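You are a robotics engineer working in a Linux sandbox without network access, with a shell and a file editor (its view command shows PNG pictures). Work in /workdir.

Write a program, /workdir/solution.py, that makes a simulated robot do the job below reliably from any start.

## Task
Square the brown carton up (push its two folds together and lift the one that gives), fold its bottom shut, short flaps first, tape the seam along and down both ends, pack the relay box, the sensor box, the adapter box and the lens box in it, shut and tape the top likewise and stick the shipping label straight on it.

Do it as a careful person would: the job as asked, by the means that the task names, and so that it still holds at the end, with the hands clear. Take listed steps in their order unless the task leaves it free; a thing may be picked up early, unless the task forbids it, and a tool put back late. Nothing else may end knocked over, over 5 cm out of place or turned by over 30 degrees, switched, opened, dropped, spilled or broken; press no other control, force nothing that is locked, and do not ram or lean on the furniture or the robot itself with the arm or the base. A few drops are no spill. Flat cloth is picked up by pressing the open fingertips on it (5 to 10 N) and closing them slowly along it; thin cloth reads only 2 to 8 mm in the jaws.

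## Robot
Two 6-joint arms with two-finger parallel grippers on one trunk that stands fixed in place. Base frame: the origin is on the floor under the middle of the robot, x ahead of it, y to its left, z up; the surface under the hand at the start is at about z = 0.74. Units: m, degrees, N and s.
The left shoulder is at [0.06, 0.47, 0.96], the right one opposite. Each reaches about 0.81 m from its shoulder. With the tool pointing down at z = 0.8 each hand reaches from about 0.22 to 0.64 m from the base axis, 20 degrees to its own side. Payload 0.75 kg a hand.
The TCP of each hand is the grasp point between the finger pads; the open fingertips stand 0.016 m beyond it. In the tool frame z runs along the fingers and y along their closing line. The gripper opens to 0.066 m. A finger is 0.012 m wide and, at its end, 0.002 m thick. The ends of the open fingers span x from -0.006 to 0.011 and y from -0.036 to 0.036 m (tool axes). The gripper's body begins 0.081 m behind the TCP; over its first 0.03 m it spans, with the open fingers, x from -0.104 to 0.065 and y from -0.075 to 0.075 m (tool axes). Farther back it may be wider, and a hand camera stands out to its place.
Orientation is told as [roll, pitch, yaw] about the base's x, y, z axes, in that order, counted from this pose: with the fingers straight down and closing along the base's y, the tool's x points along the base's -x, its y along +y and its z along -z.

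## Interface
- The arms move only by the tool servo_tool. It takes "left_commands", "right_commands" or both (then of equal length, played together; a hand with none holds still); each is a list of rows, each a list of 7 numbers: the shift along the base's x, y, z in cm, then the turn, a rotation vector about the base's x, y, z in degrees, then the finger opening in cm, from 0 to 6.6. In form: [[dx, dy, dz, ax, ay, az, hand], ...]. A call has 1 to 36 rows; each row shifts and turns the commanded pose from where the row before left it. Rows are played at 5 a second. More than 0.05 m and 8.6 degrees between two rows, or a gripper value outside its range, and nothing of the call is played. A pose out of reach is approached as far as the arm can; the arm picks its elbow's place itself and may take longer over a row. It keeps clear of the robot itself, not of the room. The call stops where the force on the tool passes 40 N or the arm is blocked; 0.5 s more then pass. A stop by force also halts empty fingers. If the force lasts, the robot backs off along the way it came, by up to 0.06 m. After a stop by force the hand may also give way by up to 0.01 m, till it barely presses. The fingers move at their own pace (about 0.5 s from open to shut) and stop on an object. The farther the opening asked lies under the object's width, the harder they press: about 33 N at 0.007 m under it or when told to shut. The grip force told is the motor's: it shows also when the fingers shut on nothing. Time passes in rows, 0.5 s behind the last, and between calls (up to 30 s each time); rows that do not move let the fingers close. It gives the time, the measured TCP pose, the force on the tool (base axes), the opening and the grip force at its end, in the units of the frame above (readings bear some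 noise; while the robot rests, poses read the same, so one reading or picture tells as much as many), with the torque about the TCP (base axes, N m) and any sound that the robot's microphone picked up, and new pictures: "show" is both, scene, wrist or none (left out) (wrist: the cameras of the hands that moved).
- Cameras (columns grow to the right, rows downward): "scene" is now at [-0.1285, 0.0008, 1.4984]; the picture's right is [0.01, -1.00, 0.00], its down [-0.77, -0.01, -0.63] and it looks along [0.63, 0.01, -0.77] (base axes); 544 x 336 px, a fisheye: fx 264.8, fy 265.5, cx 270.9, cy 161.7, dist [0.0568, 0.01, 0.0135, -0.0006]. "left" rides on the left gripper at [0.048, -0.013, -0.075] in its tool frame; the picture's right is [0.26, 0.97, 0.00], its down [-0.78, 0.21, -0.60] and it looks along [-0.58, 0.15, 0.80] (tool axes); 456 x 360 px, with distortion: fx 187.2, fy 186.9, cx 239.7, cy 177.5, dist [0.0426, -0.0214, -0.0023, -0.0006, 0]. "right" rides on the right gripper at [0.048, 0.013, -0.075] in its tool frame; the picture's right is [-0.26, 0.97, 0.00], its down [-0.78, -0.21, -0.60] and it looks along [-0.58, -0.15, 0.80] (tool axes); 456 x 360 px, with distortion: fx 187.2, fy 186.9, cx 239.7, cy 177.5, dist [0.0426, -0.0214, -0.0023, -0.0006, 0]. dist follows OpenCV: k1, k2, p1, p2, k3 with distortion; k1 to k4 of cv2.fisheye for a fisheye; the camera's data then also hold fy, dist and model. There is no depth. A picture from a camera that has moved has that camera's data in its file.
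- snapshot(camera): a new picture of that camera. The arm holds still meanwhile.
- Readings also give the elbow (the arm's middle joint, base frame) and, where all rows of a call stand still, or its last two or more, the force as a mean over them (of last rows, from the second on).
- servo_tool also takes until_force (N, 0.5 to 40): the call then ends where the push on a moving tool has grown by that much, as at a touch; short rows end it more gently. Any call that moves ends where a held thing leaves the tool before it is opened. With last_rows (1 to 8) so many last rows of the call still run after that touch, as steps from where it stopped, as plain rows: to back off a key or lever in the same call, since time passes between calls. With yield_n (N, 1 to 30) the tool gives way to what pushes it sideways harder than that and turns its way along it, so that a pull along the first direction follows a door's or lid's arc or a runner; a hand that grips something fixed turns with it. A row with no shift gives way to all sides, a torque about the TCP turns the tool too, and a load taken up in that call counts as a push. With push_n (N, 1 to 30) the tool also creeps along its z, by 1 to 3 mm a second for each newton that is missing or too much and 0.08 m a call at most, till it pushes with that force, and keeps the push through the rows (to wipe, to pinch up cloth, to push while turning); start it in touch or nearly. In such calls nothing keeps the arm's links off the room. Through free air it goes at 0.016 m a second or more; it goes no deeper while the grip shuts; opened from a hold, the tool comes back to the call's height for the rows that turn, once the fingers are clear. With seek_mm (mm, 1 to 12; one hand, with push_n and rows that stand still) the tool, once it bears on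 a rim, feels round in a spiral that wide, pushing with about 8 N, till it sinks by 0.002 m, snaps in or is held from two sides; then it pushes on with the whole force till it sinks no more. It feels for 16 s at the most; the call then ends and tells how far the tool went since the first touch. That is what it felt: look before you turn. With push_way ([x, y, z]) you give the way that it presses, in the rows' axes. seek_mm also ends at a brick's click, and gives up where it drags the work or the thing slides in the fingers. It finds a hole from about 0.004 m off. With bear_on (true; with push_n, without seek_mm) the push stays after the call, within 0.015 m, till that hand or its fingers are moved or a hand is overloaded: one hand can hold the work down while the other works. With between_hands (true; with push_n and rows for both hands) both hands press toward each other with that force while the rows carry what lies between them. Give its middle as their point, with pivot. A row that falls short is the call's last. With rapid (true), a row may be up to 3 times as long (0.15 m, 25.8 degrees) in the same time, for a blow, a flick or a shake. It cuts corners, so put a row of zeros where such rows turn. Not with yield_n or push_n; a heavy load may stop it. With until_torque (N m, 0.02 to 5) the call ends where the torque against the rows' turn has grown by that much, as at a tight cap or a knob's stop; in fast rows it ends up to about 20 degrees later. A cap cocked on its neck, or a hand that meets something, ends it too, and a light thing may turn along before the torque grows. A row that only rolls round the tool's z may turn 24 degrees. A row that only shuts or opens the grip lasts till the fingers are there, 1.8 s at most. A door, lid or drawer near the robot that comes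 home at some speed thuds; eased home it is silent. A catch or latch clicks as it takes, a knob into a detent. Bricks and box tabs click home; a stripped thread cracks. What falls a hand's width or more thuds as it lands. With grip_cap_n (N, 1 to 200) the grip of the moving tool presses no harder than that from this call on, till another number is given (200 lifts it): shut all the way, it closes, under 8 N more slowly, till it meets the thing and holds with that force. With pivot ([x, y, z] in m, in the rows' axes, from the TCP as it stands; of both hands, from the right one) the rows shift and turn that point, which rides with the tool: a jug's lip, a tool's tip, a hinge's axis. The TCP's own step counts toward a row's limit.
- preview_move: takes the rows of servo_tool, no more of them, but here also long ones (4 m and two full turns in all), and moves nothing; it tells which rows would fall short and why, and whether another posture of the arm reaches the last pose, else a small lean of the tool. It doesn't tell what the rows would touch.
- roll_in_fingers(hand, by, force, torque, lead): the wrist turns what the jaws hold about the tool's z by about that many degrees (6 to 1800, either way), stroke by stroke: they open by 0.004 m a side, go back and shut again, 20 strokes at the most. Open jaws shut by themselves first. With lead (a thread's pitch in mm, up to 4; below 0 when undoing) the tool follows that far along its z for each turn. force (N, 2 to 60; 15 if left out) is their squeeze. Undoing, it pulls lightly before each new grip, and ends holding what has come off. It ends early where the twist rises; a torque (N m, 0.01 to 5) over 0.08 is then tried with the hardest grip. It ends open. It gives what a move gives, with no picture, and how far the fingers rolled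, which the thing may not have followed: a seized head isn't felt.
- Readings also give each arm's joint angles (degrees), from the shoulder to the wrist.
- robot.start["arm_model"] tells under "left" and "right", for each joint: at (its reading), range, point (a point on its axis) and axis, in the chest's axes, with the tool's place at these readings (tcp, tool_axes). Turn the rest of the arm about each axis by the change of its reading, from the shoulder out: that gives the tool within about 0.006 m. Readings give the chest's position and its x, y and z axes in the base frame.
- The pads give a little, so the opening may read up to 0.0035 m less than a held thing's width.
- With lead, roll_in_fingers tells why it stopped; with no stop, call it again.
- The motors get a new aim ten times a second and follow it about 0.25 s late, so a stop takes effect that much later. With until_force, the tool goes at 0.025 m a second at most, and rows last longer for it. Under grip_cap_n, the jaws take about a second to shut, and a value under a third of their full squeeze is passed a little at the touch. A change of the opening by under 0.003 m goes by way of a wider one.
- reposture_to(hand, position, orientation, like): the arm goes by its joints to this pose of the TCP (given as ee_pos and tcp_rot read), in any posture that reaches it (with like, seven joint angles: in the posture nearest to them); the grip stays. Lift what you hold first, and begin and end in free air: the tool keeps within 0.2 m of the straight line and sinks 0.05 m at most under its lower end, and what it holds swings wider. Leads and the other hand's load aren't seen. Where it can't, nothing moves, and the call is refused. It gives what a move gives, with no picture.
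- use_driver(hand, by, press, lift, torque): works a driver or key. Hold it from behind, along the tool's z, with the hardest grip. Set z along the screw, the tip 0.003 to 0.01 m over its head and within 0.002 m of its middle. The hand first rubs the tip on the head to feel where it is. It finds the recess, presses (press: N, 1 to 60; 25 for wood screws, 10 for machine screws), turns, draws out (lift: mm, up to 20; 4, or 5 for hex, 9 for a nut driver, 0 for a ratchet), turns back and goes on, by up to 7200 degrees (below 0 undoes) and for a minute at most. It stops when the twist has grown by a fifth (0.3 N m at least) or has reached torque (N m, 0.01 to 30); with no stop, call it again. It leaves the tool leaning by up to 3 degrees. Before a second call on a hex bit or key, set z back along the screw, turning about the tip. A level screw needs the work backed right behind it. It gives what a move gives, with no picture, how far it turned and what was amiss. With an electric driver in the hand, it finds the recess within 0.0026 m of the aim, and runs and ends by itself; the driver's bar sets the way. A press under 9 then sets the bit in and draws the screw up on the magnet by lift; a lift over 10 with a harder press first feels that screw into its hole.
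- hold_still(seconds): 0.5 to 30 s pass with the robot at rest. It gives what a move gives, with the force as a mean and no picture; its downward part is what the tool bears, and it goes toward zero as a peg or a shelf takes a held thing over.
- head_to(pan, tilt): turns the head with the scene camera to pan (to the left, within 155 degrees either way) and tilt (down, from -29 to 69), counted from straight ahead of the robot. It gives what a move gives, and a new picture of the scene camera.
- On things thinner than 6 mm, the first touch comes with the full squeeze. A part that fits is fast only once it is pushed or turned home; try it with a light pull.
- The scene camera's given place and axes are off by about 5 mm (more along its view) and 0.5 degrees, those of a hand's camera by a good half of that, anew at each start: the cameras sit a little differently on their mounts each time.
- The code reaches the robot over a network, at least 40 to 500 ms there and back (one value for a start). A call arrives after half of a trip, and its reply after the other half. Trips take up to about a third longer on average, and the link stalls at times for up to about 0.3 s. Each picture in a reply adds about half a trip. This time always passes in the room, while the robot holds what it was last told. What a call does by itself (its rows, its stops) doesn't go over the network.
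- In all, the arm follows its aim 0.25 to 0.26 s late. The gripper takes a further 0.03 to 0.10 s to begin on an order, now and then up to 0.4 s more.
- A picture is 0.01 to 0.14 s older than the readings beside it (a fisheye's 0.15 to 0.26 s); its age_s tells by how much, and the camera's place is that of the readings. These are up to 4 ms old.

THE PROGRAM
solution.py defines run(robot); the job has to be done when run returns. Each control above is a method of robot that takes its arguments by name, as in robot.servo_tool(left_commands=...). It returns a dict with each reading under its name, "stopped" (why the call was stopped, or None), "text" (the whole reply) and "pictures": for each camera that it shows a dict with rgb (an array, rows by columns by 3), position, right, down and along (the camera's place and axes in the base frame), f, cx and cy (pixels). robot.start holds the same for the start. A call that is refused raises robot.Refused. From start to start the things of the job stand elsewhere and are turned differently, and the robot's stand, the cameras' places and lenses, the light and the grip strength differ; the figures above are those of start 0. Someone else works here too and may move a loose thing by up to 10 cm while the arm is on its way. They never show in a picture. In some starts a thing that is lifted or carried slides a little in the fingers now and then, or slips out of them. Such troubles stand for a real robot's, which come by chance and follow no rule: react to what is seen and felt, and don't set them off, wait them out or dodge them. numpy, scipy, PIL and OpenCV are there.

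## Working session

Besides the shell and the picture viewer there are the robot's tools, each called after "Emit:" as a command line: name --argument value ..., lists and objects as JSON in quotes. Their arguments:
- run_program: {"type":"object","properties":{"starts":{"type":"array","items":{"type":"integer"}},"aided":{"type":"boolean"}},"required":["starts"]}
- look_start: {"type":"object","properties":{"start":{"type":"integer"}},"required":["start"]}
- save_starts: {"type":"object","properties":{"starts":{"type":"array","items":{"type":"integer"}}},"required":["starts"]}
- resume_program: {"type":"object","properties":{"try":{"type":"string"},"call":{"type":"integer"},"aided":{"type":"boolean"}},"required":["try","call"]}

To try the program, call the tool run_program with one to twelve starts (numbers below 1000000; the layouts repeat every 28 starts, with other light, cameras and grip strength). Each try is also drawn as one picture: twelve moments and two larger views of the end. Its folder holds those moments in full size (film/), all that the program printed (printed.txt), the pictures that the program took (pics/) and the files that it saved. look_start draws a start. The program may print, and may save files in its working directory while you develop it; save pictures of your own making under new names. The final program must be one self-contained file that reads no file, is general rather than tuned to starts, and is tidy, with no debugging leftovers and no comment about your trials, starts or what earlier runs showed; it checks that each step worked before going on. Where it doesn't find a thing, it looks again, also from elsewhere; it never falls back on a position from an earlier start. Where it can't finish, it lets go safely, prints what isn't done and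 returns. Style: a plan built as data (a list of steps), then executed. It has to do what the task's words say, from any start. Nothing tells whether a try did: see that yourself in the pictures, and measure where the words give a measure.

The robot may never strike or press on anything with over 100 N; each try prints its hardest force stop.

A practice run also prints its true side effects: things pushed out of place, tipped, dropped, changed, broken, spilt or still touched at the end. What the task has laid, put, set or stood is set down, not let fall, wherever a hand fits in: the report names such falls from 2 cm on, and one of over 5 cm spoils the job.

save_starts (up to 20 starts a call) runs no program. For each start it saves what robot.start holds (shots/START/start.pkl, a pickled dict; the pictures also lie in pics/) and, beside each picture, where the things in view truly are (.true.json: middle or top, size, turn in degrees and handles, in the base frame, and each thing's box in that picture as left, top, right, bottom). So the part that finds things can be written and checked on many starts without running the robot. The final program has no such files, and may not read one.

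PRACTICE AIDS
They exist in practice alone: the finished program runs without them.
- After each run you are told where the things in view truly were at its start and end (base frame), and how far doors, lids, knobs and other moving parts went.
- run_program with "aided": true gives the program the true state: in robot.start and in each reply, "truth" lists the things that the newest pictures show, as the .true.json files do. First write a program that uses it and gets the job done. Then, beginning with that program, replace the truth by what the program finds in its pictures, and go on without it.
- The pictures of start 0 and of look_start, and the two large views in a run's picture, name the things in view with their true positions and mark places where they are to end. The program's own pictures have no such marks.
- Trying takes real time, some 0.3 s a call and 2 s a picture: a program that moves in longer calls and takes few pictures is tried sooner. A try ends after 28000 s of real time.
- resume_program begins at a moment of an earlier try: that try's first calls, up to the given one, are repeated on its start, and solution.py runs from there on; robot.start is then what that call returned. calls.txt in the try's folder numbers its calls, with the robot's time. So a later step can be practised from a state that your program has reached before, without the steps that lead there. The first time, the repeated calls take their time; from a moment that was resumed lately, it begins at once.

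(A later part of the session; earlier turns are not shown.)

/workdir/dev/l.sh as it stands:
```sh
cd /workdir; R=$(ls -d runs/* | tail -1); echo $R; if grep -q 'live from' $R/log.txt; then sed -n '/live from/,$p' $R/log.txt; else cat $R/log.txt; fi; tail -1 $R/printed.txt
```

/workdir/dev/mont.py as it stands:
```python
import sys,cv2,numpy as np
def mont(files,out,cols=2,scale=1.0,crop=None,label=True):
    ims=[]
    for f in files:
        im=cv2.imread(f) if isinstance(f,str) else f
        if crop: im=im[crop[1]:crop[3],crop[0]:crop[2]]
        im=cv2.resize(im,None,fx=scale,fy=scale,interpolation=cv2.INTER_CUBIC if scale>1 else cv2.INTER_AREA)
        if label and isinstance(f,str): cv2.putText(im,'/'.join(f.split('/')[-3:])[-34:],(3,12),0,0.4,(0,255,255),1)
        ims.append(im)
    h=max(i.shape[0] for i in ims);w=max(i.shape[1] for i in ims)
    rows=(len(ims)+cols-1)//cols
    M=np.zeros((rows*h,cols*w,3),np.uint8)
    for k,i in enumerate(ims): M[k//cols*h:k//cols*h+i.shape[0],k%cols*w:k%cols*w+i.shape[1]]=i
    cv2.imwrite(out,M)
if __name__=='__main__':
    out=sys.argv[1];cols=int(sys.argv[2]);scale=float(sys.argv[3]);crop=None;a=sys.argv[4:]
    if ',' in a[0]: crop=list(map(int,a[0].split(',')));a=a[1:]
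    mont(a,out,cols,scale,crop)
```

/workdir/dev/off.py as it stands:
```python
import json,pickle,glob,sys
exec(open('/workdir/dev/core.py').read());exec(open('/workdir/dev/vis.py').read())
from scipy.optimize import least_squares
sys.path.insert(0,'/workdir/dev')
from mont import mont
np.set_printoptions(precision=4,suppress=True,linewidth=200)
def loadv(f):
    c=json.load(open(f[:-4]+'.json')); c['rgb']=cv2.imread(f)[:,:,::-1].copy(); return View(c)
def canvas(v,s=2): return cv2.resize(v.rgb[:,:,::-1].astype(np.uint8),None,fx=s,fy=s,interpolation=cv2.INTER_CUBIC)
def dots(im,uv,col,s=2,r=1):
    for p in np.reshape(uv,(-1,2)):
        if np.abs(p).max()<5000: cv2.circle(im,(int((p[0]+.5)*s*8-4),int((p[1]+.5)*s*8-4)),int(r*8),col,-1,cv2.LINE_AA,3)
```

```bash
cd /workdir; cat dev/core.py dev/x.py; cat dev/p1.py dev/p2.py dev/p3.py
```

```text
import numpy as np
import cv2
from scipy.spatial.transform import Rotation

X, Y, Z = np.eye(3)
HANDS = ("left", "right")
SIDE = {"left": 1.0, "right": -1.0}
DOWN = np.diag([-1.0, 1.0, -1.0])
TIP = np.array([0.0025, 0.0, 0.016])
OPEN = 0.066


class Trouble(Exception):
    """A step did not give what it should."""


# ---------------------------------------------------------------- geometry

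def unit(v):
    v = np.asarray(v, float)
    return v / np.linalg.norm(v)


def rot(axis, degrees):
    return Rotation.from_rotvec(unit(axis) * np.radians(degrees)).as_matrix()


def rotvec(R):
    return np.degrees(Rotation.from_matrix(R).as_rotvec())


def from_rotvec(v):
    return Rotation.from_rotvec(np.radians(v)).as_matrix()


def axes(z, x=None, y=None):
    """The rotation with this z whose x, or y, lies nearest to the one given."""
    z = unit(z)
    if x is None:
        x = np.cross(y, z)
    x = unit(x - np.dot(x, z) * z)
    return np.column_stack([x, np.cross(z, x), z])


def pose(p=(0, 0, 0), R=np.eye(3)):
    T = np.eye(4)
    T[:3, :3], T[:3, 3] = R, p
    return T


def inv(T):
    return pose(-T[:3, :3].T @ T[:3, 3], T[:3, :3].T)


def at(T, points):
    return np.asarray(points, float) @ T[:3, :3].T + T[:3, 3]


def shifted(T, by):
    return pose(T[:3, 3] + by, T[:3, :3])


def turned(T, point, axis, degrees):
    R = rot(axis, degrees)
    return pose(point + R @ (T[:3, 3] - point), R @ T[:3, :3])


def between(A, B, s):
    R = from_rotvec(s * rotvec(B[:3, :3] @ A[:3, :3].T)) @ A[:3, :3]
    return pose(A[:3, 3] + s * (B[:3, 3] - A[:3, 3]), R)


def apart(A, B):
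    return np.linalg.norm(B[:3, 3] - A[:3, 3]), np.linalg.norm(rotvec(B[:3, :3] @ A[:3, :3].T))


# ---------------------------------------------------------------- the arms

class Arm:
    """Kinematics of one arm. All poses are those of the point between the fingertips."""

    JOINTS = [0, 1, 3, 4, 5, 6]
    PLAY = np.array([0.15, 0.15, 0.55, 0.2, 0.25, 0.18])
    PLAY_PER_LEVER = np.array([0, 2.2, 0, 0, 0, 0])
    SAG_PER_LEVER = np.array([0, 2.7, 1.5, 0, 0, 0])
    GIVE = np.array([0.4, 0.3, 0.2, 0.8, 0.5, 1.0])
    FLEX_PER_LEVER = np.array([0, 0, -0.6, -2.1, 0.6, 0])

    def __init__(self, name, start):
        model, chest = start["arm_model"][name], np.array(start["chest position"])
        self.name = name
        self.zero = np.array(model["at"])[self.JOINTS]
        self.range = np.array(model["range"])[self.JOINTS]
        self.points = np.array(model["point"])[self.JOINTS] + chest
        self.axes = np.array([unit(model["axis"][j]) for j in self.JOINTS])
        R = Rotation.from_matrix(np.array(model["tool_axes"]).T).as_matrix()
        self.tool = pose(np.array(model["tcp"]) + chest + R @ TIP, R)
        self.offset = np.zeros(6)
        self.read(start)
        self.grip = min(OPEN, self.gap)
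        self.slip, self.push = np.zeros(6), np.zeros(3)
        self.contact, self.weight, self.middle = np.zeros(3), 0.0, np.zeros(3)
        self.aim = self.q.copy()
        self.command = self.fk(self.lead(self.q))

    def read(self, reply):
        name = self.name
        R = Rotation.from_euler("xyz", reply[name + "_tcp_rot"], degrees=True).as_matrix() @ DOWN
        self.reading = pose(np.array(reply[name + "_ee_pos"]) + R @ TIP, R)
        self.angles = self.ik(self.reading, np.array(reply[name + "_joint angles"])[self.JOINTS], 2)[0]
        self.q = self.angles + self.offset + self.FLEX_PER_LEVER * self.levers(self.angles)
        self.now = self.fk(self.q)
        self.gap = reply[name + "_finger_gap"]
        self.force = np.array(reply[name + "_wrist_force"])

    def chain(self, q):
        turns = from_rotvec(self.axes * (q - self.zero)[:, None])
        T, ways, points = np.eye(4), [], []
        for R, way, point in zip(turns, self.axes, self.points):
            ways.append(T[:3, :3] @ way)
            points.append(at(T, point))
            T = T @ pose(point - R @ point, R)
        return T @ self.tool, np.array(ways), np.array(points)

    def fk(self, q):
        return self.chain(q)[0]

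    def ik(self, T, q, rounds=40):
        """Joint angles for a pose, from q on, and by how much they miss it."""
        for _ in range(rounds):
            now, ways, points = self.chain(q)
            miss = np.r_[T[:3, 3] - now[:3, 3], 0.2 * np.radians(rotvec(T[:3, :3] @ now[:3, :3].T))]
            if np.linalg.norm(miss) < 5e-5:
                break
            J = np.vstack([np.cross(ways, now[:3, 3] - points).T, 0.2 * ways.T])
            step = np.degrees(J.T @ np.linalg.solve(J @ J.T + 5e-5 * np.eye(6), miss))
            step *= min(1.0, 20 / np.abs(step).max())
            q = np.clip(q + step, self.range[:, 0] + 1, self.range[:, 1] - 1)
        return q, np.linalg.norm(miss)

    def levers(self, q):
        """Each joint's lever for the weight of the hand."""
        T, ways, points = self.chain(q)
        return np.cross(ways, at(T, [0, 0, -0.126]) - points)[:, 2]

    def lead(self, q):
        """The angles to ask for so that sag and friction leave the joints at q."""
        lever = self.levers(q)
        play = self.PLAY + self.PLAY_PER_LEVER * np.abs(lever)
        T, ways, points = self.chain(q)
        give = self.GIVE * (np.cross(ways, at(T, self.contact) - points) @ self.push
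                            + np.cross(ways, at(T, self.middle) - points)[:, 2] * self.weight)
        return q - self.offset + (self.SAG_PER_LEVER - self.FLEX_PER_LEVER) * lever + self.slip * play + give

    def row(self, q, grip):
        """The next row for servo_tool, which takes the joints to q."""
        self.slip = np.clip(self.slip + (q - self.aim) / 0.06, -1, 1)
        self.aim, self.grip = q, grip
        old, new = self.command @ pose(-TIP), self.fk(self.lead(q)) @ pose(-TIP)
        far, angle = apart(old, new)
        new = between(old, new, min(1.0, 0.049 / max(far, 1e-9), 8.5 / max(angle, 1e-9)))
        self.command = new @ pose(TIP)
        shift, turn = new[:3, 3] - old[:3, 3], rotvec(new[:3, :3] @ old[:3, :3].T)
        return [float(v) for v in (*(100 * shift), *turn, min(6.6, 100 * grip))]

import json,pickle
np.set_printoptions(precision=4,suppress=True,linewidth=200)
_print=print
_log=[]
def print(*a):
    if not _log: _log.append(open('log.txt','w'))
    _print(*a,file=_log[0],flush=True)
STD=('stops so far','taken','clock','left_','right_','chest','head pan','left joints','right joints','truth')
BOT=[]
DRY=globals().get('DRY',False)
class Bot:
    def __init__(s,robot):
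        BOT.append(s)
        s.r=robot;s.st=dict(robot.start);s.n=0;s.said=set()
        if 'arm_model' not in s.st: s.st['arm_model']=MODEL
        s.a={h:Arm(h,s.st) for h in HANDS};s.L=s.a['left'];s.R=s.a['right']
        for h,A in s.a.items():
            A.offset=np.array(OFFS[h]);A.read(s.st);A.aim=A.q.copy()
        s.goal={h:s.a[h].now.copy() for h in HANDS}
    def up(s,r):
        s.n+=1;s.st.update(r)
        for h in HANDS: s.a[h].read(s.st)
        x=[l[:170] for l in r['text'].split('\n') if l and not l.startswith(STD)]
        if x: print('  !',s.n,x)
        return r
    def go(s,*way,step=.03,ang=5.5,**kw):
        """each way point: dict(left=T,right=T,gl=,gr=,n=,step=)"""
        rows={h:[] for h in HANDS};used=set()
        for way_i,w in enumerate(way):
            n=w.get('n',1)
            f0={h:s.a[h].push for h in HANDS}
            for h in HANDS:
                if h in w or 'g'+h[0] in w: used.add(h)
                if h in w:
                    d,a=apart(s.goal[h],w[h]);n=max(n,int(np.ceil(max(d/w.get('step',step),a/ang))))
            for h in HANDS:
                A=s.a[h];g=w.get('g'+h[0],A.grip)
                for k in range(1,n+1):
                    if h in w:
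                        q,e=A.ik(between(s.goal[h],w[h],k/n),A.aim)
                        if (e>.002 or np.abs(q-A.aim).max()>25) and (h,s.n) not in s.said: s.said.add((h,s.n));print('  IK',h,'call',s.n+1,'way',way_i,round(e,4),np.round(q))
                        A.push=f0[h]+(np.array(w.get('f'+h[0],[0,0,0.]))-f0[h])*k/n
                        rows[h].append(A.row(q,g))
                    else: A.grip=g;rows[h].append([0.]*6+[min(6.6,g*100)])
                if h in w: s.goal[h]=w[h]
        for i in range(0,len(rows['left']),36):
            r=s.up(s.r.servo_tool(**{h+'_commands':rows[h][i:i+36] for h in used},**kw))
            if r['stopped']:
                for h in used:
                    A=s.a[h];A.command=A.reading.copy();A.aim=A.q.copy();A.slip*=0;A.push=np.zeros(3);s.goal[h]=A.now.copy()
                break
        return r
    def repo(s,h,T,like=None,g=None):
        A=s.a[h];q,e=A.ik(T,A.aim if like is None else np.array(like,float),100)
        if e>.002: print('  IK repo',h,e,np.round(q))
        A.slip=np.clip((q-A.aim)/.06,-1,1);A.aim=q;C=A.fk(A.lead(q));A.command=C;s.goal[h]=T;C=C@pose(-TIP)
        return s.up(s.r.reposture_to(hand=h,position=list(map(float,C[:3,3])),orientation=list(map(float,Rotation.from_matrix(C[:3,:3]@DOWN).as_euler('xyz',degrees=True))),like=list(map(float,np.insert(q,2,0)))))
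    def swing(s,h,T,like=None,f=(0,0,0),rate=5):
        A=s.a[h];q,e=A.ik(T,A.aim if like is None else np.array(like,float),100);q0=A.aim.copy()
        if e>.002: print('  IK swing',h,e,np.round(q))
        n=int(np.ceil(np.abs(q-q0).max()/rate/2))+1
        while max(max(d/.035,a/6.5) for d,a in[apart(A.fk(q0+(q-q0)*k/n),A.fk(q0+(q-q0)*(k+1)/n)) for k in range(n)])>1: n+=1
        A.push=np.array(f,float);rows=[A.row(q0+(q-q0)*k/n,A.grip) for k in range(1,n+1)];s.goal[h]=T
        for i in range(0,n,36): r=s.up(s.r.servo_tool(**{h+'_commands':rows[i:i+36]}))
        return r
    def snap(s,c):
        return s.up(s.r.snapshot(camera=c))['pictures'][c]
    def rep(s,h,tag=''):
        A=s.a[h];T=A.now;G=s.goal[h]
        f=lambda v,n=0:','.join(f'{x:.{n}f}' for x in v)
        print(f"{tag} #{s.n} {h[0]} {f(T[:3,3]*1000)} d {f((T-G)[:3,3]*1000,1)} r {f(rotvec(T[:3,:3]@G[:3,:3].T),1)} F {f(A.force)} gap {A.gap*1000:.1f} q {f(A.q)} dq {f(A.aim-A.q,1)}")
    def tr(s,cam='scene',names=None,quiet=False):
        s.snap(cam); T={t['name'].replace('brown carton','c').strip():t for t in s.st.get('truth',[])}
        if DRY:
            for t in json.load(open('/workdir/shots/22/pics/000_scene.true.json'))['things']: T.setdefault(t['name'].replace('brown carton','c').strip(),t)
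        out=[]
        for n,t in sorted(T.items()):
            if names is None and (not n.startswith('c') or n=='c inside'): continue
            if names is not None and not any(k==n or (len(k)>1 and k in n) for k in names): continue
            if 'now' in t: out.append(f"{''.join(w[0] for w in n.split()[1:3])}{'F' if 'flap' in n else ''}:{t['now']:.0f}")
            else: out.append(f"{n}:{t.get('centre',t.get('top'))} y{t['yaw']:.0f} t{t.get('tilt')}")
        if not quiet: print(f'   T#{s.n}',' '.join(out))
        return T
    def state(s): return dict(n=s.n,goal=s.goal,arm={h:{k:getattr(A,k) for k in('slip','aim','command','grip')} for h,A in s.a.items()},model=s.st['arm_model'])
CAMP={'left':np.array([.048,-.013,-.075])-TIP,'right':np.array([.048,.013,-.075])-TIP}
def campose(h,eye,look,up,roll=0):
    R=axes(np.array(look,float)-eye,x=-np.array(up,float))@rot(Z,roll)
    return pose(np.array(eye)-R@CAMP[h],R)
def dn(p,roll=0,pitch=0,yaw=0): return pose(p,rot(Z,yaw)@rot(Y,pitch)@rot(X,roll)@DOWN)
OFFS={'left':[.05,0.1,-.24,.1,.4,.1],'right':[.16,0,.26,-1.73,.18,-2.04]}
class Rec:
    """records all replies; with src, plays those of an earlier try back up to a call"""
    def __init__(s,robot,src=None,upto=0):
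        s._r=robot;s.Refused=robot.Refused;s._old=[];s._f=open('rec.pkl','wb');s.start=robot.start
        if src:
            f=open(f'/workdir/runs/{src}/rec.pkl','rb');s.start=pickle.load(f);s._old=[pickle.load(f) for _ in range(upto)]
        pickle.dump(dict(s.start),s._f)
    def __getattr__(s,name):
        def call(**kw):
            if s._old:
                n,k,r=s._old.pop(0)
                if n!=name or str(k)[:60]!=str(kw)[:60]: print('REPLAY DIFFERS',n,name)
                if not s._old: print('------- live from here')
            else: r=dict(getattr(s._r,name)(**kw))
            pickle.dump((name,kw,r),s._f);s._f.flush();return r
        return call
def side(h,a,u,v):
    s=SIDE[h];out=v*s
    R=axes(-Z*np.cos(np.radians(a))-out*np.sin(np.radians(a)),x=out)
    return lambda p:pose(p+R@np.array([.0085,0,0]),R)
def frame(b):
    T=b.tr(names=[]); c=np.array(T['c inside']['top']); a=np.radians(T['c inside']['yaw']+90)
    u=np.array([np.cos(a),np.sin(a),0]);v=np.array([-u[1],u[0],0]);c=c+u*.045;c[2]=.74
    return c,u,v
def square(b,robot):
    b.up(robot.head_to(pan=0,tilt=50))
    b.repo('left',side('left',17,X,Y)(np.array([.4,.16,.88])));b.repo('right',side('right',17,X,Y)(np.array([.38,-.24,.88])))
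    aL,aR,hL,hR=20,20,.002,.0087
    c,u,v=frame(b)
    L=c+v*.105+Z*hL;Q=c-v*.255+Z*hR;fl=side('left',aL,u,v);fr=side('right',aR,u,v)
    b.go(dict(left=fl(L+v*.01+Z*.06),right=fr(Q-v*.008+Z*.06),gl=.035,gr=.035),dict(left=fl(L+v*.01),right=fr(Q-v*.008),step=.015),dict(left=fl(L+v*.004),right=fr(Q-v*.004),n=2))
    r=b.go(dict(left=fl(L-v*.014),right=fr(Q+v*.014),step=.004),dict(right=fr(Q+v*.018+Z*.012),step=.004),dict(right=fr(Q+v*.02+Z*.025),step=.004))
    b.rep('right');b.tr(names=['c left wall'])
    def arc(th,slide,pre,rad,aL,aR):
        t=np.radians(th);B=c-v*(.105+slide)+Z*.0035
        return dict(left=side('left',aL,u,v)(L-v*(pre+slide)+Z*.001),right=side('right',aR,u,v)(B+rad*(-v*np.cos(t)+Z*np.sin(t))),step=.008)
    b.go(arc(18,0,.01,.14,20,20),arc(28,0,.006,.144,20,20),arc(40,.02,.004,.147,25,20),arc(50,.04,.004,.148,30,18))
    b.rep('left');b.rep('right');b.tr(names=['c left wall','c inside'])
    b.go(arc(60,.06,.004,.149,35,15),arc(70,.08,.004,.149,40,12),arc(80,.08,.004,.148,45,10))
    b.rep('left');b.rep('right');b.tr(names=['c left wall','c inside'])
    b.go(arc(83,.08,.004,.14,45,10))
    b.rep('right')
    b.go(dict(left=shifted(b.goal['left'],v*.06+Z*.06)),dict(left=shifted(b.goal['left'],v*.12+Z*.2)))
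    b.rep('right');b.tr(names=['c left wall','c inside'])
    def drag(*ths,rad=.142):
        b.go(*[dict(right=arc(t,.08,0,rad,0,10)['right'],step=.008) for t in ths])
        b.rep('right');b.tr(names=['c left wall','c inside'])
    drag(90,100);drag(110,120)
    drag(130,134)
    b.up(robot.hold_still(seconds=10))
    b.go(*[dict(right=arc(t,.08,0,.146,0,10)['right'],step=.015) for t in (130,120,110,100,90)],dict(right=arc(90,.08,0,.19,0,10)['right']))
def squeeze_pose(h,C,e3,phi0,tilt,gap):
    """C carton pose (x long, pointing left; z to the top flaps)"""
    s=SIDE[h];n=C[:3,0]*s;l=C[:3,:3]@rot(X,phi0)@Z
    z=rot(l,tilt*s)@(-n);R=axes(z,y=l*s)
    edge=R[:,0]*.006*np.sign(R[:,0]@n)*min(1,abs(tilt)/5)
    return pose(at(C,[s*(.1085+gap),0,e3])+edge,R)
def lowest(C):
    P=at(C,[[a*.1085,b*.0785,c] for a in(-1,1) for b in(-1,1) for c in(-.1255,.1255)]);return P[:,2].min()
def turn_over(b,C0,deg,goal,e3,phi0,tilts,gl=.045,yaw=0):
    def Cat(s,lift):
        R=rot(Z,yaw*s)@rot(C0[:3,0],deg*s)@C0[:3,:3];C=pose(C0[:3,3]*(1-s)+s*np.r_[goal,0],R);C[2,3]+=.74+lift-lowest(C);return C
    def W(s,lift,gap,**k):
        C=Cat(s,lift);t=np.interp(s,[0,1],tilts)
        f=C[:3,0]*(8 if gap<0 else 0);gap=max(gap,-.001)
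        return dict(left=squeeze_pose('left',C,e3,phi0,t,gap),right=squeeze_pose('right',C,e3,phi0,t,gap),fl=-f,fr=f,**k)
    w=W(0,0,.02)
    b.repo('left',shifted(w['left'],Z*.1),like=[33,31,110,95,47,-134]);b.repo('right',shifted(w['right'],Z*.1),like=[22,27,119,90,53,-140])
    b.go(dict(**w,gl=gl,gr=0),W(0,0,.003,step=.01),W(0,0,-.008,n=4))
    b.rep('left');b.rep('right');b.tr(names=['c left wall','c'])
    b.go(W(0,.015,-.008,step=.01),*[W(s,.015,-.008) for s in np.linspace(0,1,int(abs(deg)/10)+1)[1:]])
    b.rep('left');b.rep('right');b.tr(names=['c left wall','c'])
    b.go(W(1,-.001,-.008,step=.005),W(1,-.001,.004,n=3),W(1,.01,.03))
    b.rep('left');b.rep('right');b.tr()
    return Cat(1,0)
def stand(b):
    T=b.tr(names=['c left wall','c']);c=np.array(T['c']['centre']);a=T['c']['yaw']+90
    C0=pose([c[0],c[1],.8185],rot(Z,a)@np.column_stack([Y,Z,X]))
    return turn_over(b,C0,90,(.36,-.05),-.015,0,(30,0),yaw=10-a)
def top_frame(b,z=.916):
    T=b.tr(names=[]);c=np.array(T['c inside']['top']);a=(T['c inside']['yaw']+180)%180-90
    if DRY: c,a=(.36,-.05),10
    print('frame',c,a)
    return pose([c[0],c[1],z],rot(Z,a))
def short_flaps(b,F,deg=150,hold=6):
    """F: top frame, x away from the robot, y along the seam to the left, z=0 at the long hinges"""
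    def W(al,off=.0055,rho=.036,lean=15,dz=0,**k):
        a=np.radians(al);w={}
        for h in HANDS:
            s=SIDE[h];d=np.array([0,-s*np.sin(a),np.cos(a)]);n=np.array([0,s*np.cos(a),np.sin(a)])
            w[h]=F@pose(np.array([0,s*.105,-.0035+dz])+rho*d+off*n,rot(X,-s*lean)@DOWN)
        return dict(**w,**k)
    w=W(0,.03,lean=25,dz=.06)
    b.go(dict(left=shifted(b.goal['left'],Y*.03+Z*.1),right=shifted(b.goal['right'],-Y*.03+Z*.1),gl=0,gr=0))
    b.repo('left',w['left'],like=[35,10,90,0,80,-55]);b.repo('right',w['right'],like=[35,10,90,0,80,-55])
    b.go(W(0,.03,lean=25),W(0,.008,lean=25,step=.01),*[W(a,lean=np.interp(a,[0,90,deg],[25,15,3])) for a in np.linspace(0,90,10)[1:]])
    b.go(*[W(a,lean=np.interp(a,[0,90,deg],[25,15,3]),off=.004) for a in np.linspace(90,deg,7)[1:]])
    b.rep('left');b.rep('right');b.tr()
    b.up(b.r.hold_still(seconds=hold));b.tr();b.go(W(130,lean=8),W(110),W(90),W(90,.04),W(90,.1,rho=-.03))
    b.tr()
LEFT_HOLD=rot(X,-42)@rot(Z,-90)@DOWN
def long_flaps(b,F):
    def pinch(al,y=.087,**k):
        R=rot(Y,-al);return dict(left=F@pose(np.array([.075,y,0])+R@[.00175,0,.052],R@axes(-Y,x=Z)),**k)
    H=lambda z,x=-.008:F@pose([x,0,z],DOWN)
    b.repo('left',pinch(0,.16)['left'],like=[30,40,110,110,70,30])
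    b.go(dict(right=H(.1),gr=.066,gl=.05),pinch(0,right=H(.03)),dict(right=H(-.018),step=.01),dict(gl=0,n=4))
    b.rep('left');b.tr()
    b.go(pinch(0,fl=-Z*4,n=2),*[pinch(a,fl=-Z*4) for a in np.linspace(0,66,9)[1:]])
    b.rep('left');b.tr()
    RH=rot(X,35)@rot(Z,90)@DOWN
    def W(al,off=None,dz=0,tilt=27,**k):
        a=np.radians(al);rho=.06-.013*al/90;R=rot(Y,-tilt)@RH
        if off is None: off=.008-.003*al/90
        d=np.array([np.sin(a),0,np.cos(a)]);n=np.array([-np.cos(a),0,np.sin(a)])
        return dict(right=F@pose(np.array([-.075,.035,dz])+rho*d+off*n+rot(Y,-tilt)@X*.031,R),**k)
    b.go(dict(right=H(.0),step=.01),dict(right=H(.05,-.018)),dict(right=H(.1,-.018),gr=.06),W(0,.02,dz=.04),W(0,.02),W(0,step=.01),*[W(a,tilt=np.interp(a,[0,50,90],[27,35,28])) for a in np.linspace(0,90,10)[1:]])
    b.rep('left');b.rep('right');b.tr()
    b.go(dict(gl=.012,n=2),pinch(66,.14,step=.015),W(90,tilt=0,fr=-Z*6))
    b.rep('right');T=b.tr()
    if not DRY and T['c front bottom flap']['now']<70: raise Trouble('jam')
    L=lambda z,**k:dict(left=F@pose([0,.085,z],LEFT_HOLD),**k)
    b.go(dict(left=shifted(b.goal['left'],Z*.04),gl=.066),L(.05),L(.012),L(.006,fl=-Z*8,n=3))
    b.go(dict(right=shifted(b.goal['right'],Z*.08-F[:3,1]*.06)))
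    b.rep('left');b.tr()
def gun_pose(b):
    t=dict(centre=[0.462,-0.314,0.769],yaw=3);R=rot(Z,t['yaw'])
    return pose(np.array(t['centre'])+R@[.142,-.0415,0],R)
def look_gun(b):
    G=gun_pose(b);H=G@pose([-.215,.02,0],DOWN)
    b.go(dict(right=shifted(H,Z*.25),gr=.06),dict(right=shifted(H,Z*.12+X*.05)));b.snap('right')
    b.go(dict(right=shifted(H,Z*.05)));b.snap('right')
    return G
```

Emit:
resume_program --try "029_start22" --call 87 --aided true

```text
start 22: the program ran to its end; ended at 179 s after 38 calls; force stops 1, the hardest at 45 N; side effects: none; picture: runs/031_start22/film.png
truly, at the start (base frame, m): brown carton middle [0.41, 0.03, 0.742], turned -90.0 degrees; relay box middle [0.47, 0.22, 0.755], turned 3.0 degrees; brown carton inside top [0.365, 0.03, 0.818], turned -90.0 degrees; sensor box middle [0.335, 0.22, 0.756], turned -2.0 degrees; adapter box middle [0.605, 0.08, 0.757], turned -86.0 degrees; lens box middle [0.595, 0.21, 0.762], turned -5.0 degrees; shipping label middle [0.635, -0.115, 0.815], turned -90.0 degrees; brown carton back bottom flap middle [0.321, -0.12, 0.751], turned to 0.0 degrees (shut 90.0, open 0.0); brown carton back wall middle [0.41, -0.12, 0.751], turned to 178.0 degrees (shut 90.0, open 0.0); brown carton front bottom flap middle [0.321, 0.03, 0.742], turned to 0.0 degrees (shut 90.0, open 0.0); brown carton left bottom flap middle [0.325, 0.06, 0.748], turned to 0.0 degrees (shut 90.0, open 0.0); brown carton back top flap middle [0.499, -0.12, 0.751], turned to 0.0 degrees (shut 90.0, open 0.0); brown carton left wall middle [0.41, 0.06, 0.748], turned to 2.0 degrees (shut 90.0, open 0.0); brown carton front top flap middle [0.499, 0.03, 0.742], turned to 0.0 degrees (shut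 90.0, open 0.0); brown carton left top flap middle [0.495, 0.06, 0.748], turned to 0.0 degrees (shut 90.0, open 0.0); red tape gun middle [0.459, -0.313, 0.769], turned 5.0 degrees
truly, at the end (base frame, m): brown carton middle [0.306, -0.051, 0.866], turned -76.0 degrees; relay box middle [0.47, 0.22, 0.755], turned 3.0 degrees; brown carton inside top [0.38, -0.033, 0.911], turned -76.0 degrees; sensor box middle [0.335, 0.22, 0.756], turned -2.0 degrees; adapter box middle [0.605, 0.08, 0.757], turned -86.0 degrees; lens box middle [0.595, 0.21, 0.762], turned -5.0 degrees; shipping label middle [0.635, -0.115, 0.815], turned -90.0 degrees; brown carton left wall middle [0.354, 0.074, 0.866], turned to 92.3 degrees (shut 90.0, open 0.0); brown carton right wall middle [0.405, -0.134, 0.866], turned to 92.3 degrees (shut 90.0, open 0.0); brown carton left bottom flap middle [0.365, 0.037, 0.913], turned to 90.0 degrees (shut 90.0, open 0.0); brown carton right bottom flap middle [0.395, -0.097, 0.913], turned to 90.0 degrees (shut 90.0, open 0.0); brown carton left top flap middle [0.354, 0.074, 0.782], turned to -0.0 degrees (shut 90.0, open 0.0); brown carton right top flap middle [0.405, -0.134, 0.782], turned to 0.0 degrees (shut 90.0, open 0.0); brown carton front bottom flap middle [0.343, -0.042, 0.917], turned to 90.2 degrees (shut 90.0, open 0.0); brown carton back bottom flap middle [0.416, -0.018, 0.917], turned to 90.3 degrees (shut 90.0, open 0.0); brown carton back wall middle [0.453, -0.008, 0.866], turned to 87.7 degrees (shut 90.0, open 0.0)
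truly, parts that move: brown carton back bottom flap turns from 90 (shut) to 0 (open) degrees: 0 at the start, 0 to 90.3 on the way, 90.3 at the end; brown carton back wall turns from 90 (shut) to 0 (open) degrees: 178 at the start, 87.6 to 178 on the way, 87.7 at the end; brown carton front bottom flap turns from 90 (shut) to 0 (open) degrees: 0 at the start, 0 to 90.3 on the way, 90.2 at the end; brown carton left bottom flap turns from 90 (shut) to 0 (open) degrees: 0 at the start, 0 to 90 on the way, 90 at the end; brown carton back top flap turns from 90 (shut) to 0 (open) degrees: 0 at the start, 0 to 0 on the way, 0 at the end; brown carton left wall turns from 90 (shut) to 0 (open) degrees: 2 at the start, 2 to 92.4 on the way, 92.3 at the end; brown carton front top flap turns from 90 (shut) to 0 (open) degrees: 0 at the start, 0 to 2.5 on the way, 1.9 at the end; brown carton left top flap turns from 90 (shut) to 0 (open) degrees: 0 at the start, 0 to 0 on the way, -0 at the end
```

```bash
cd /workdir; sh dev/l.sh; ls runs/031_start22/pics | tail -40
```

```text
runs/031_start22
------- live from here
  ! 89 ['heard: rip']
   T#90 bbF:90 fbF:90 c inside:[0.372, -0.034, 0.911] y-75 tNone
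beyond roller true [ -5.2 166.6  -5.1] phi 9.3 model [ -1.6 165.5  -1.7] gap 21.8
   T#93 bbF:90 fbF:90 c inside:[0.372, -0.034, 0.911] y-75 tNone
down roller true [ -7.  163.3 -30.9] phi 7.0 model [ -2.6 163.4 -27.2] gap 21.8
   T#96 bbF:90 fbF:90 c inside:[0.372, -0.034, 0.911] y-75 tNone
down roller true [ -2.9 172.3 -34. ] phi 7.8 model [  0.5 169.3 -31.8] gap 21.8
   T#99 bbF:90 fbF:90 c inside:[0.372, -0.034, 0.911] y-75 tNone
down roller true [ -4.6 165.6 -32.9] phi 7.8 model [ -0.6 163.6 -29.8] gap 21.8
   T#102 bbF:90 fbF:90 c inside:[0.372, -0.034, 0.911] y-75 tNone
down roller true [ -4.5 166.4 -31.5] phi 9.0 model [ -0.3 164.  -28.9] gap 21.8
  ! 104 ['heard: snap']
   T#105 c:[0.298, -0.053, 0.866] y-75 t90 bbF:90 bw:88 fbF:90 ftF:2 lbF:90 ltF:-0 lw:92 rbF:90
   T#108 c inside:[0.372, -0.034, 0.911] y-75 tNone lw:92
 gun c [ 42.2 -21.4  24.3] h [-17.5  -5.7 -49.1] tilt 46 yaw 1.0 [0.531, -0.307, 0.876] gap 21.8
   T#110 fbF:90 c inside:[0.372, -0.034, 0.911] y-75 tNone lw:92
 gun c [ 52.3 -20.4  -9.9] h [-40.3  -3.9 -20.5] tilt 1 yaw 3.0 [0.464, -0.313, 0.771] gap 21.8
   T#112 fbF:90 c inside:[0.372, -0.034, 0.911] y-75 tNone lw:92
 gun c [ 45.6 -17.7  67.3] h [-48.2  -0.2  58.7] tilt 0 yaw 3.0 [0.464, -0.314, 0.769] gap 44.8
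   T#113 
frame [ 0.372 -0.034  0.911] 15.0
 #119 l 346,74,916 d 2.6,0.7,9.9 r -0.4,-0.8,0.2 F -2,9,15 gap 0.0 q 48,11,108,27,32,-46 dq 0.2,1.1,0.3,0.9,-0.4,-0.8
 #119 r 402,-140,912 d 1.6,0.9,6.4 r 0.2,-0.5,-0.2 F 5,-4,14 gap 0.0 q 30,20,95,38,60,-93 dq -0.0,0.5,0.5,0.2,-0.3,-0.6
   T#120 c inside:[0.374, -0.034, 0.911] y-75 tNone
  ! 121 ['stopped in row 5 (left hand): the force on the tool passed its limit at 45 N (the readings are from after the stop); the commanded pose is now the measured one']
 #121 l 356,76,915 d 0.0,0.0,0.0 r 0.0,0.0,0.0 F -2,4,0 gap 0.0 q 47,11,109,30,29,-50 dq 0.0,0.0,0.0,0.0,0.0,0.0
 #121 r 411,-139,912 d 0.0,0.0,0.0 r 0.0,0.0,0.0 F -2,-2,2 gap 0.0 q 29,20,96,40,58,-95 dq 0.0,0.0,0.0,0.0,0.0,0.0
   T#122 c inside:[0.384, -0.032, 0.911] y-76 tNone
122_left.json
122_left.png
124_scene.json
124_scene.png
125_left.json
125_left.png
127_scene.json
127_scene.png
128_left.json
128_left.png
130_scene.json
130_scene.png
131_left.json
131_left.png
133_scene.json
133_scene.png
134_left.json
134_left.png
136_scene.json
136_scene.png
140_scene.json
140_scene.png
142_scene.json
142_scene.png
144_scene.json
144_scene.png
145_scene.json
145_scene.png
149_left.json
149_left.png
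150_right.json
150_right.png
153_scene.json
153_scene.png
155_scene.json
155_scene.png
157_left.json
157_left.png
158_right.json
158_right.png
```

View /workdir/runs/031_start22/film.png

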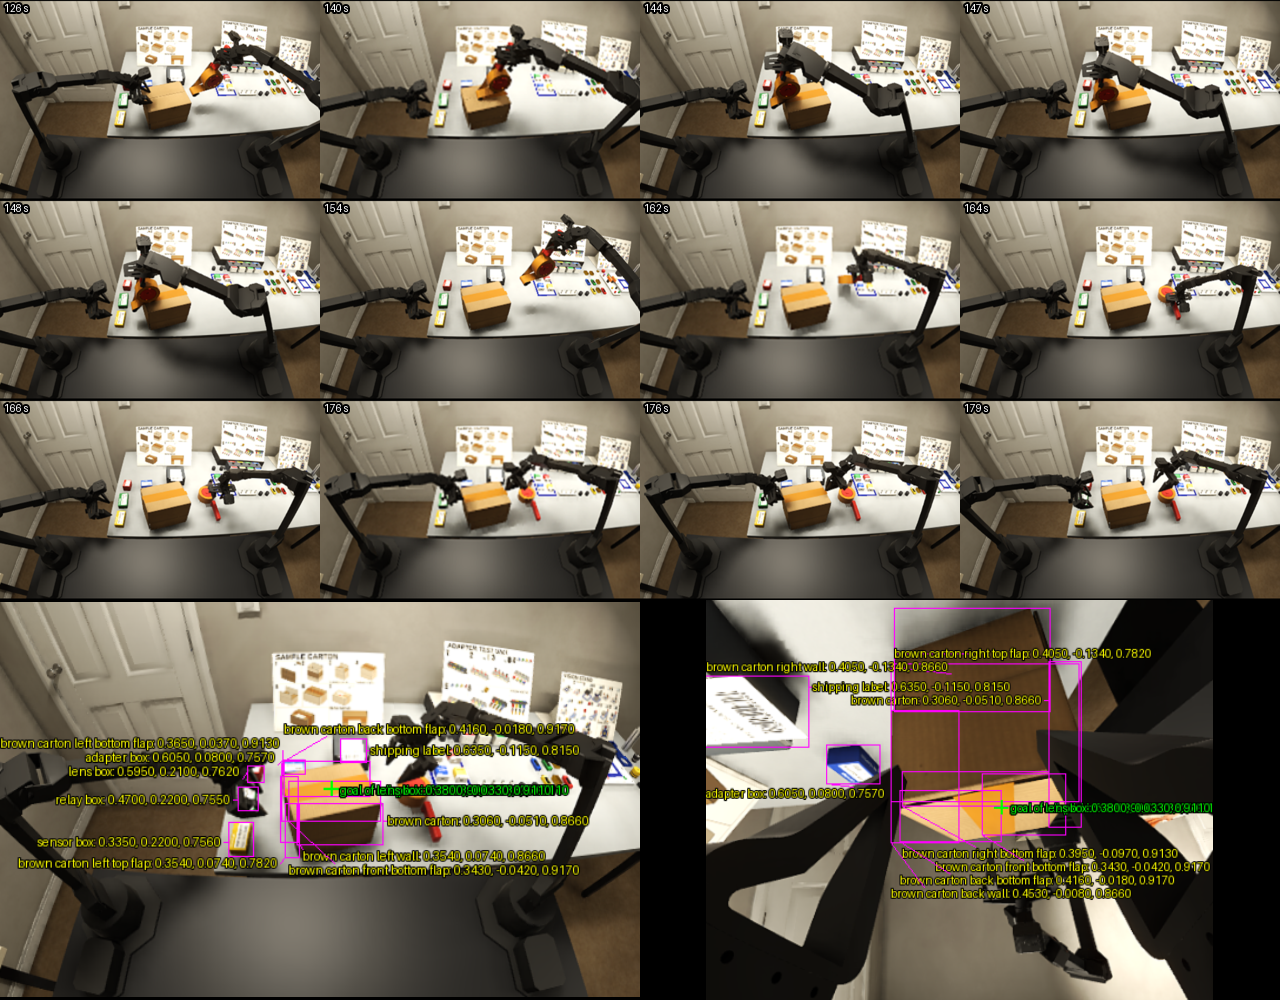

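```bash
cd /workdir; cat dev/z.py; python3 dev/mont.py view/a.png 3 1 runs/031_start22/pics/{122,125,128,131,134}_left.png runs/031_start22/pics/149_left.png runs/031_start22/pics/150_right.png runs/031_start22/pics/157_left.png runs/031_start22/pics/158_right.png
```

```text
"""z.py RUN COLS SIZE file:cx:cy:w[:gamma] ... (hand pictures are turned upright)"""
import cv2,numpy as np,sys,glob
sys.path.insert(0,'/workdir/dev')
from mont import mont
run=sorted(glob.glob(f'/workdir/runs/{sys.argv[1]}*'))[-1];s=int(sys.argv[3]);ims=[]
for a in sys.argv[4:]:
    a=a.split(':');f=glob.glob(f'{run}/pics/{a[0]}*.png')[0];cx,cy,w=map(int,a[1:4]);g=float(a[4]) if len(a)>4 else .8
    im=cv2.getRectSubPix(cv2.imread(f),(w,w),(cx,cy));im=cv2.resize((255*(im/255.)**g).astype(np.uint8),(s,s),interpolation=cv2.INTER_CUBIC)
    if 'scene' not in f: im=im[::-1,::-1].copy()
    cv2.putText(im,a[0],(3,12),0,.45,(0,255,0));ims.append(im)
mont(ims,'/workdir/view/a.png',int(sys.argv[2]))
```

View /workdir/view/a.png

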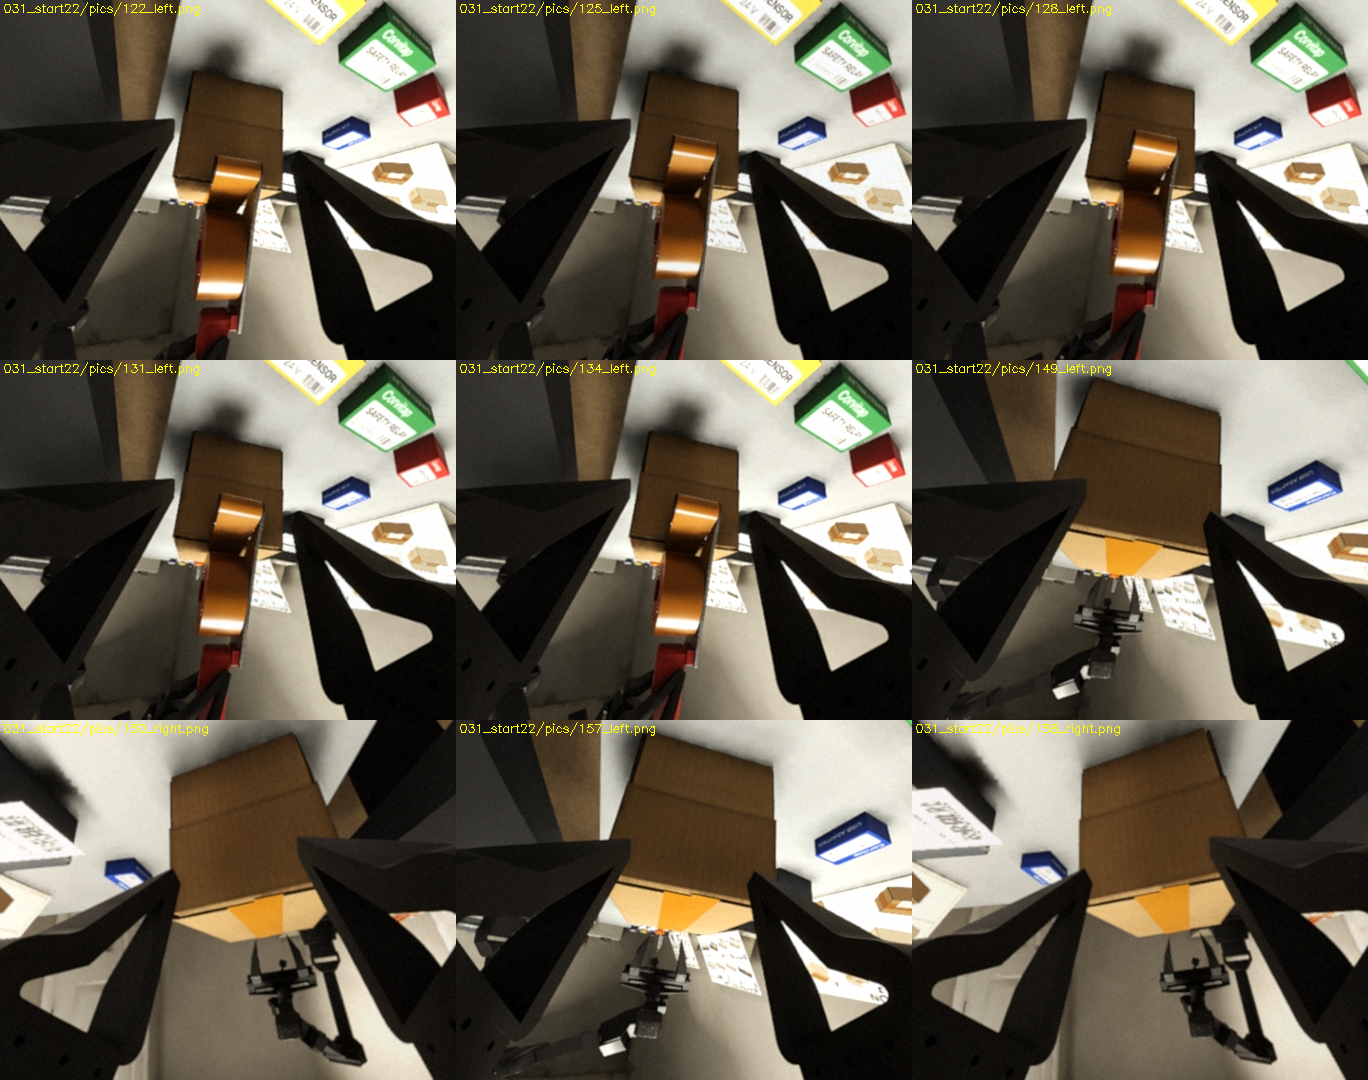

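```bash
cd /workdir; grep -n "roller true\|heard" runs/029_start22/log.txt runs/028_start22/log.txt | cut -c1-170; ls runs/028_start22/pics/*.png | xargs -n1 basename | tr '\n' ' '; ls runs/030*/pics/*.png | xargs -n1 basename | tr '\n' ' '; cat dev/k3.py
```

```text
runs/029_start22/log.txt:75:before roller true [  -0.8 -131.4  -26. ] phi 16.6 model [  -0.  -134.   -28.5] gap 21.8
runs/029_start22/log.txt:77:before roller true [  -0.  -128.5  -29. ] phi 16.6 model [  -0.5 -130.   -29.1] gap 21.8
runs/029_start22/log.txt:79:wall roller true [  -0.7 -118.6  -29.7] phi 15.4 model [   0.2 -116.6  -28.2] gap 21.8
runs/029_start22/log.txt:81:up roller true [  -0.8 -115.2   -0.8] phi 16.0 model [  -1.5 -115.3   -0.2] gap 21.8
runs/029_start22/log.txt:83:over roller true [  -1.7 -101.8   21.4] phi 15.5 model [  -0.6 -100.5   22.1] gap 21.8
runs/029_start22/log.txt:84:  ! 82 ['heard: rip']
runs/029_start22/log.txt:86:top roller true [ -2.4 -57.8  11.3] phi 16.7 model [  0.3 -60.7  11.3] gap 21.8
runs/029_start22/log.txt:87:  ! 85 ['heard: rip']
runs/029_start22/log.txt:89:mid roller true [-2.2 34.4 12.2] phi 20.4 model [ 1.2 30.3 12. ] gap 21.8
runs/029_start22/log.txt:93:left gone roller true [-2.  35.4 11.2] phi 20.4 model [ 0.7 31.8 11.6] gap 21.8
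runs/029_start22/log.txt:94:  ! 91 ['heard: rip']
runs/029_start22/log.txt:96:end roller true [ -2.6 101.   12.1] phi 25.0 model [ 0.6 95.6 11.9] gap 21.8
runs/029_start22/log.txt:98:beyond roller true [ -2.5 144.5  10.3] phi 22.3 model [ -1.4 140.6  12.2] gap 21.8
runs/029_start22/log.txt:100:down1 roller true [ -4.9 152.3 -14.6] phi 17.5 model [ -0.4 151.2 -11. ] gap 21.8
runs/029_start22/log.txt:101:  ! 100 ['heard: snap']
runs/029_start22/log.txt:103:down2 roller true [ -3.2 152.5 -20.8] phi 16.1 model [  0.8 151.9 -17.7] gap 21.8
runs/029_start22/log.txt:105:down3 roller true [ -1.  155.6 -20.2] phi 17.1 model [  2.2 149.7 -20. ] gap 22.1
runs/029_start22/log.txt:107:away roller true [  3.2 185.7 -19.3] phi 20.2 model [  5.1 186.4 -14.5] gap 21.8
runs/028_start22/log.txt:67:  ! 75 ['heard: rip']
runs/028_start22/log.txt:70:  ! 77 ['heard: rip']
runs/028_start22/log.txt:74:  ! 80 ['heard: rip']
101_left.png 107_scene.png 108_left.png 110_scene.png 111_left.png 113_scene.png 114_left.png 116_scene.png 117_left.png 139_left.png 143_left.png 145_scene.png 147_scene.png 150_left.png exec(open('/workdir/dev/off.py').read())
st=pickle.load(open('shots/22/start.pkl','rb'));A=Arm('right',st)
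K=pose([-.205,.031,-.016],rot(Y,-60)@DOWN)
def gun_at(p,t,phi):
    t=unit(t);f=np.radians(phi);x=-(Z*np.cos(f)-t*np.sin(f));y=-t*np.cos(f)-Z*np.sin(f)
    return pose(p,np.column_stack([x,y,np.cross(x,y)]))
LR=[(-.12,-.04,-15),(-.12,.012,-20),(0,.012,-25),(.12,.012,-30),(.12,-.04,-45),(.12,-.06,-30)]
RL=[(-.12,-.04,25),(-.12,.012,25),(0,.012,28),(.12,.012,28),(.155,-.032,14)]
for name,K_,sg in(('LR',LR,-1),('RL',RL,1)):
  for c in((.36,-.05),(.36,-.10),(.40,-.10),(.36,-.13)):
    for yaw in(10,0,-15,-30,-45):
        t=rot(Z,yaw)@Y*sg;o=[]
        for z in(.916,.848):
            W=[at(gun_at(np.r_[c,z]+t*s+Z*h,t,phi)@K,[0,0,-.216]) for s,h,phi in K_]
            d=[np.linalg.norm(w-[.06,-.47,.96]) for w in W];o.append(f'{min(d):.2f}..{max(d):.3f}')
        print(name,c,yaw,*o,end=' | ')
    print()
print()
RL=[(-.14,-.04,25),(-.12,-.04,25),(-.12,.012,25),(0,.012,28),(.12,.012,28),(.155,-.032,14),(.155,-.032,25)]
for z in(.916,.848):
 for like in([40,0,120,0,60,-120],[40,0,120,0,60,120],[40,0,120,-120,-60,20],[40,0,120,120,-60,20]):
    q=np.array(like,float);t=rot(Z,12)@Y;o=[]
    for s,h,phi in RL:
        q,e=A.ik(gun_at(np.r_[.37,-.04,z]+t*s+Z*h,t,phi)@K,q,100);o.append(' '.join(f'{v:.0f}' for v in q)+('!' if e>.001 else ''))
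    print(z,' | '.join(o))
```

```bash
cd /workdir; ls runs/ | tail -8; ls runs/028_start22/pics/ | grep png | tr '\n' ' '; echo; sed -n 60,90p runs/028_start22/log.txt | cut -c1-200; python3 dev/mont.py view/a.png 3 1 $(ls runs/028_start22/pics/*_left.png | tail -6)  $(ls runs/029_start22/pics/*_left.png | head -6)
```

```text
024_start22
025_start22
026_start22
027_start22
028_start22
029_start22
030_start22
031_start22
101_left.png 107_scene.png 108_left.png 110_scene.png 111_left.png 113_scene.png 114_left.png 116_scene.png 117_left.png 
   T#69 bbF:90 fbF:90 c inside:[0.372, -0.036, 0.911] y-76 tNone lw:92
 gun c [ 37.2 -10.9  26.5] h [-21.3   6.  -47. ] tilt 90 yaw 104.0 [0.428, -0.259, 0.997] gap 21.8
wall #71 r 438,-243,1045 d 0.5,2.5,4.4 r -0.1,-1.0,0.8 F -11,-8,-9 gap 21.8 q 28,-11,113,11,36,13 dq -0.3,0.2,0.4,0.1,0.2,0.7
   T#72 bbF:90 fbF:90 c inside:[0.372, -0.036, 0.911] y-76 tNone lw:92
 gun c [ 36.9 -11.4  26.2] h [-20.8   6.  -47.5] tilt 91 yaw 102.0 [0.425, -0.242, 1.0] gap 21.8
------- live from here
hover #74 r 429,-218,1102 d -1.1,-1.3,1.2 r 0.0,-0.0,0.1 F 2,-1,2 gap 21.8 q 33,-11,101,5,47,24 dq 0.2,0.3,-0.2,-0.3,-0.2,0.4
  ! 75 ['heard: rip']
5 #75 r 429,-216,1088 d -0.7,0.1,-4.2 r 0.1,0.5,-0.1 F -2,-1,4 gap 21.8 q 33,-10,103,5,45,24 dq 0.1,-0.1,-0.5,-0.4,0.2,-0.0
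10 #76 r 430,-217,1083 d 0.1,-0.4,-9.1 r -0.5,1.2,-0.2 F 0,-0,5 gap 22.4 q 33,-10,103,5,45,24 dq 0.1,-0.7,-0.4,-0.1,-0.2,-0.1
  ! 77 ['heard: rip']
roll10 #77 r 423,-190,1082 d 0.8,-2.7,-10.0 r -0.9,1.1,-0.3 F -8,-9,-3 gap 22.7 q 38,-8,101,-0,45,31 dq 0.3,-0.6,-0.6,-0.0,-0.2,0.1
   T#78 bbF:90 fbF:90 c inside:[0.372, -0.036, 0.911] y-76 tNone lw:92
 gun c [38.9 -7.4 26.5] h [-19.9   1.7 -48.6] tilt 89 yaw 107.0 [0.407, -0.186, 1.038] gap 22.7
  ! 80 ['heard: rip']
roll15 #80 r 417,-162,1079 d 1.2,-4.0,-13.1 r -0.8,1.6,-1.0 F -6,-9,2 gap 23.0 q 42,-5,99,-5,46,39 dq 0.4,-0.7,-0.9,0.0,-0.2,-0.8
   T#81 bbF:90 fbF:90 c inside:[0.372, -0.036, 0.911] y-76 tNone lw:92
 gun c [39.  -5.3 26.1] h [-19.2   1.5 -48. ] tilt 88 yaw 107.0 [0.399, -0.156, 1.036] gap 23.0
lift #83 r 408,-130,1135 d -0.4,-0.2,0.2 r 0.4,0.3,-0.4 F -8,-11,-14 gap 21.8 q 51,1,81,-17,63,44 dq 0.0,0.0,0.0,-0.2,-0.1,-0.4
   T#84 bbF:90 fbF:90 c inside:[0.372, -0.036, 0.911] y-76 tNone lw:92
 gun c [39.8 -9.7 25.3] h [-19.3   6.4 -48.7] tilt 90 yaw 105.0 [0.393, -0.135, 1.09] gap 21.8
pull #86 r 401,-100,1135 d -0.2,0.1,-0.6 r 0.2,0.2,-0.4 F -8,-13,-14 gap 21.8 q 55,5,76,-19,65,47 dq -0.0,-0.1,-0.0,0.0,-0.1,-0.5
   T#87 bbF:90 fbF:90 c inside:[0.372, -0.036, 0.911] y-76 tNone lw:92
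 gun c [ 39.9 -10.   25.3] h [-18.6   5.7 -47.9] tilt 90 yaw 105.0 [0.386, -0.106, 1.089] gap 21.8
```

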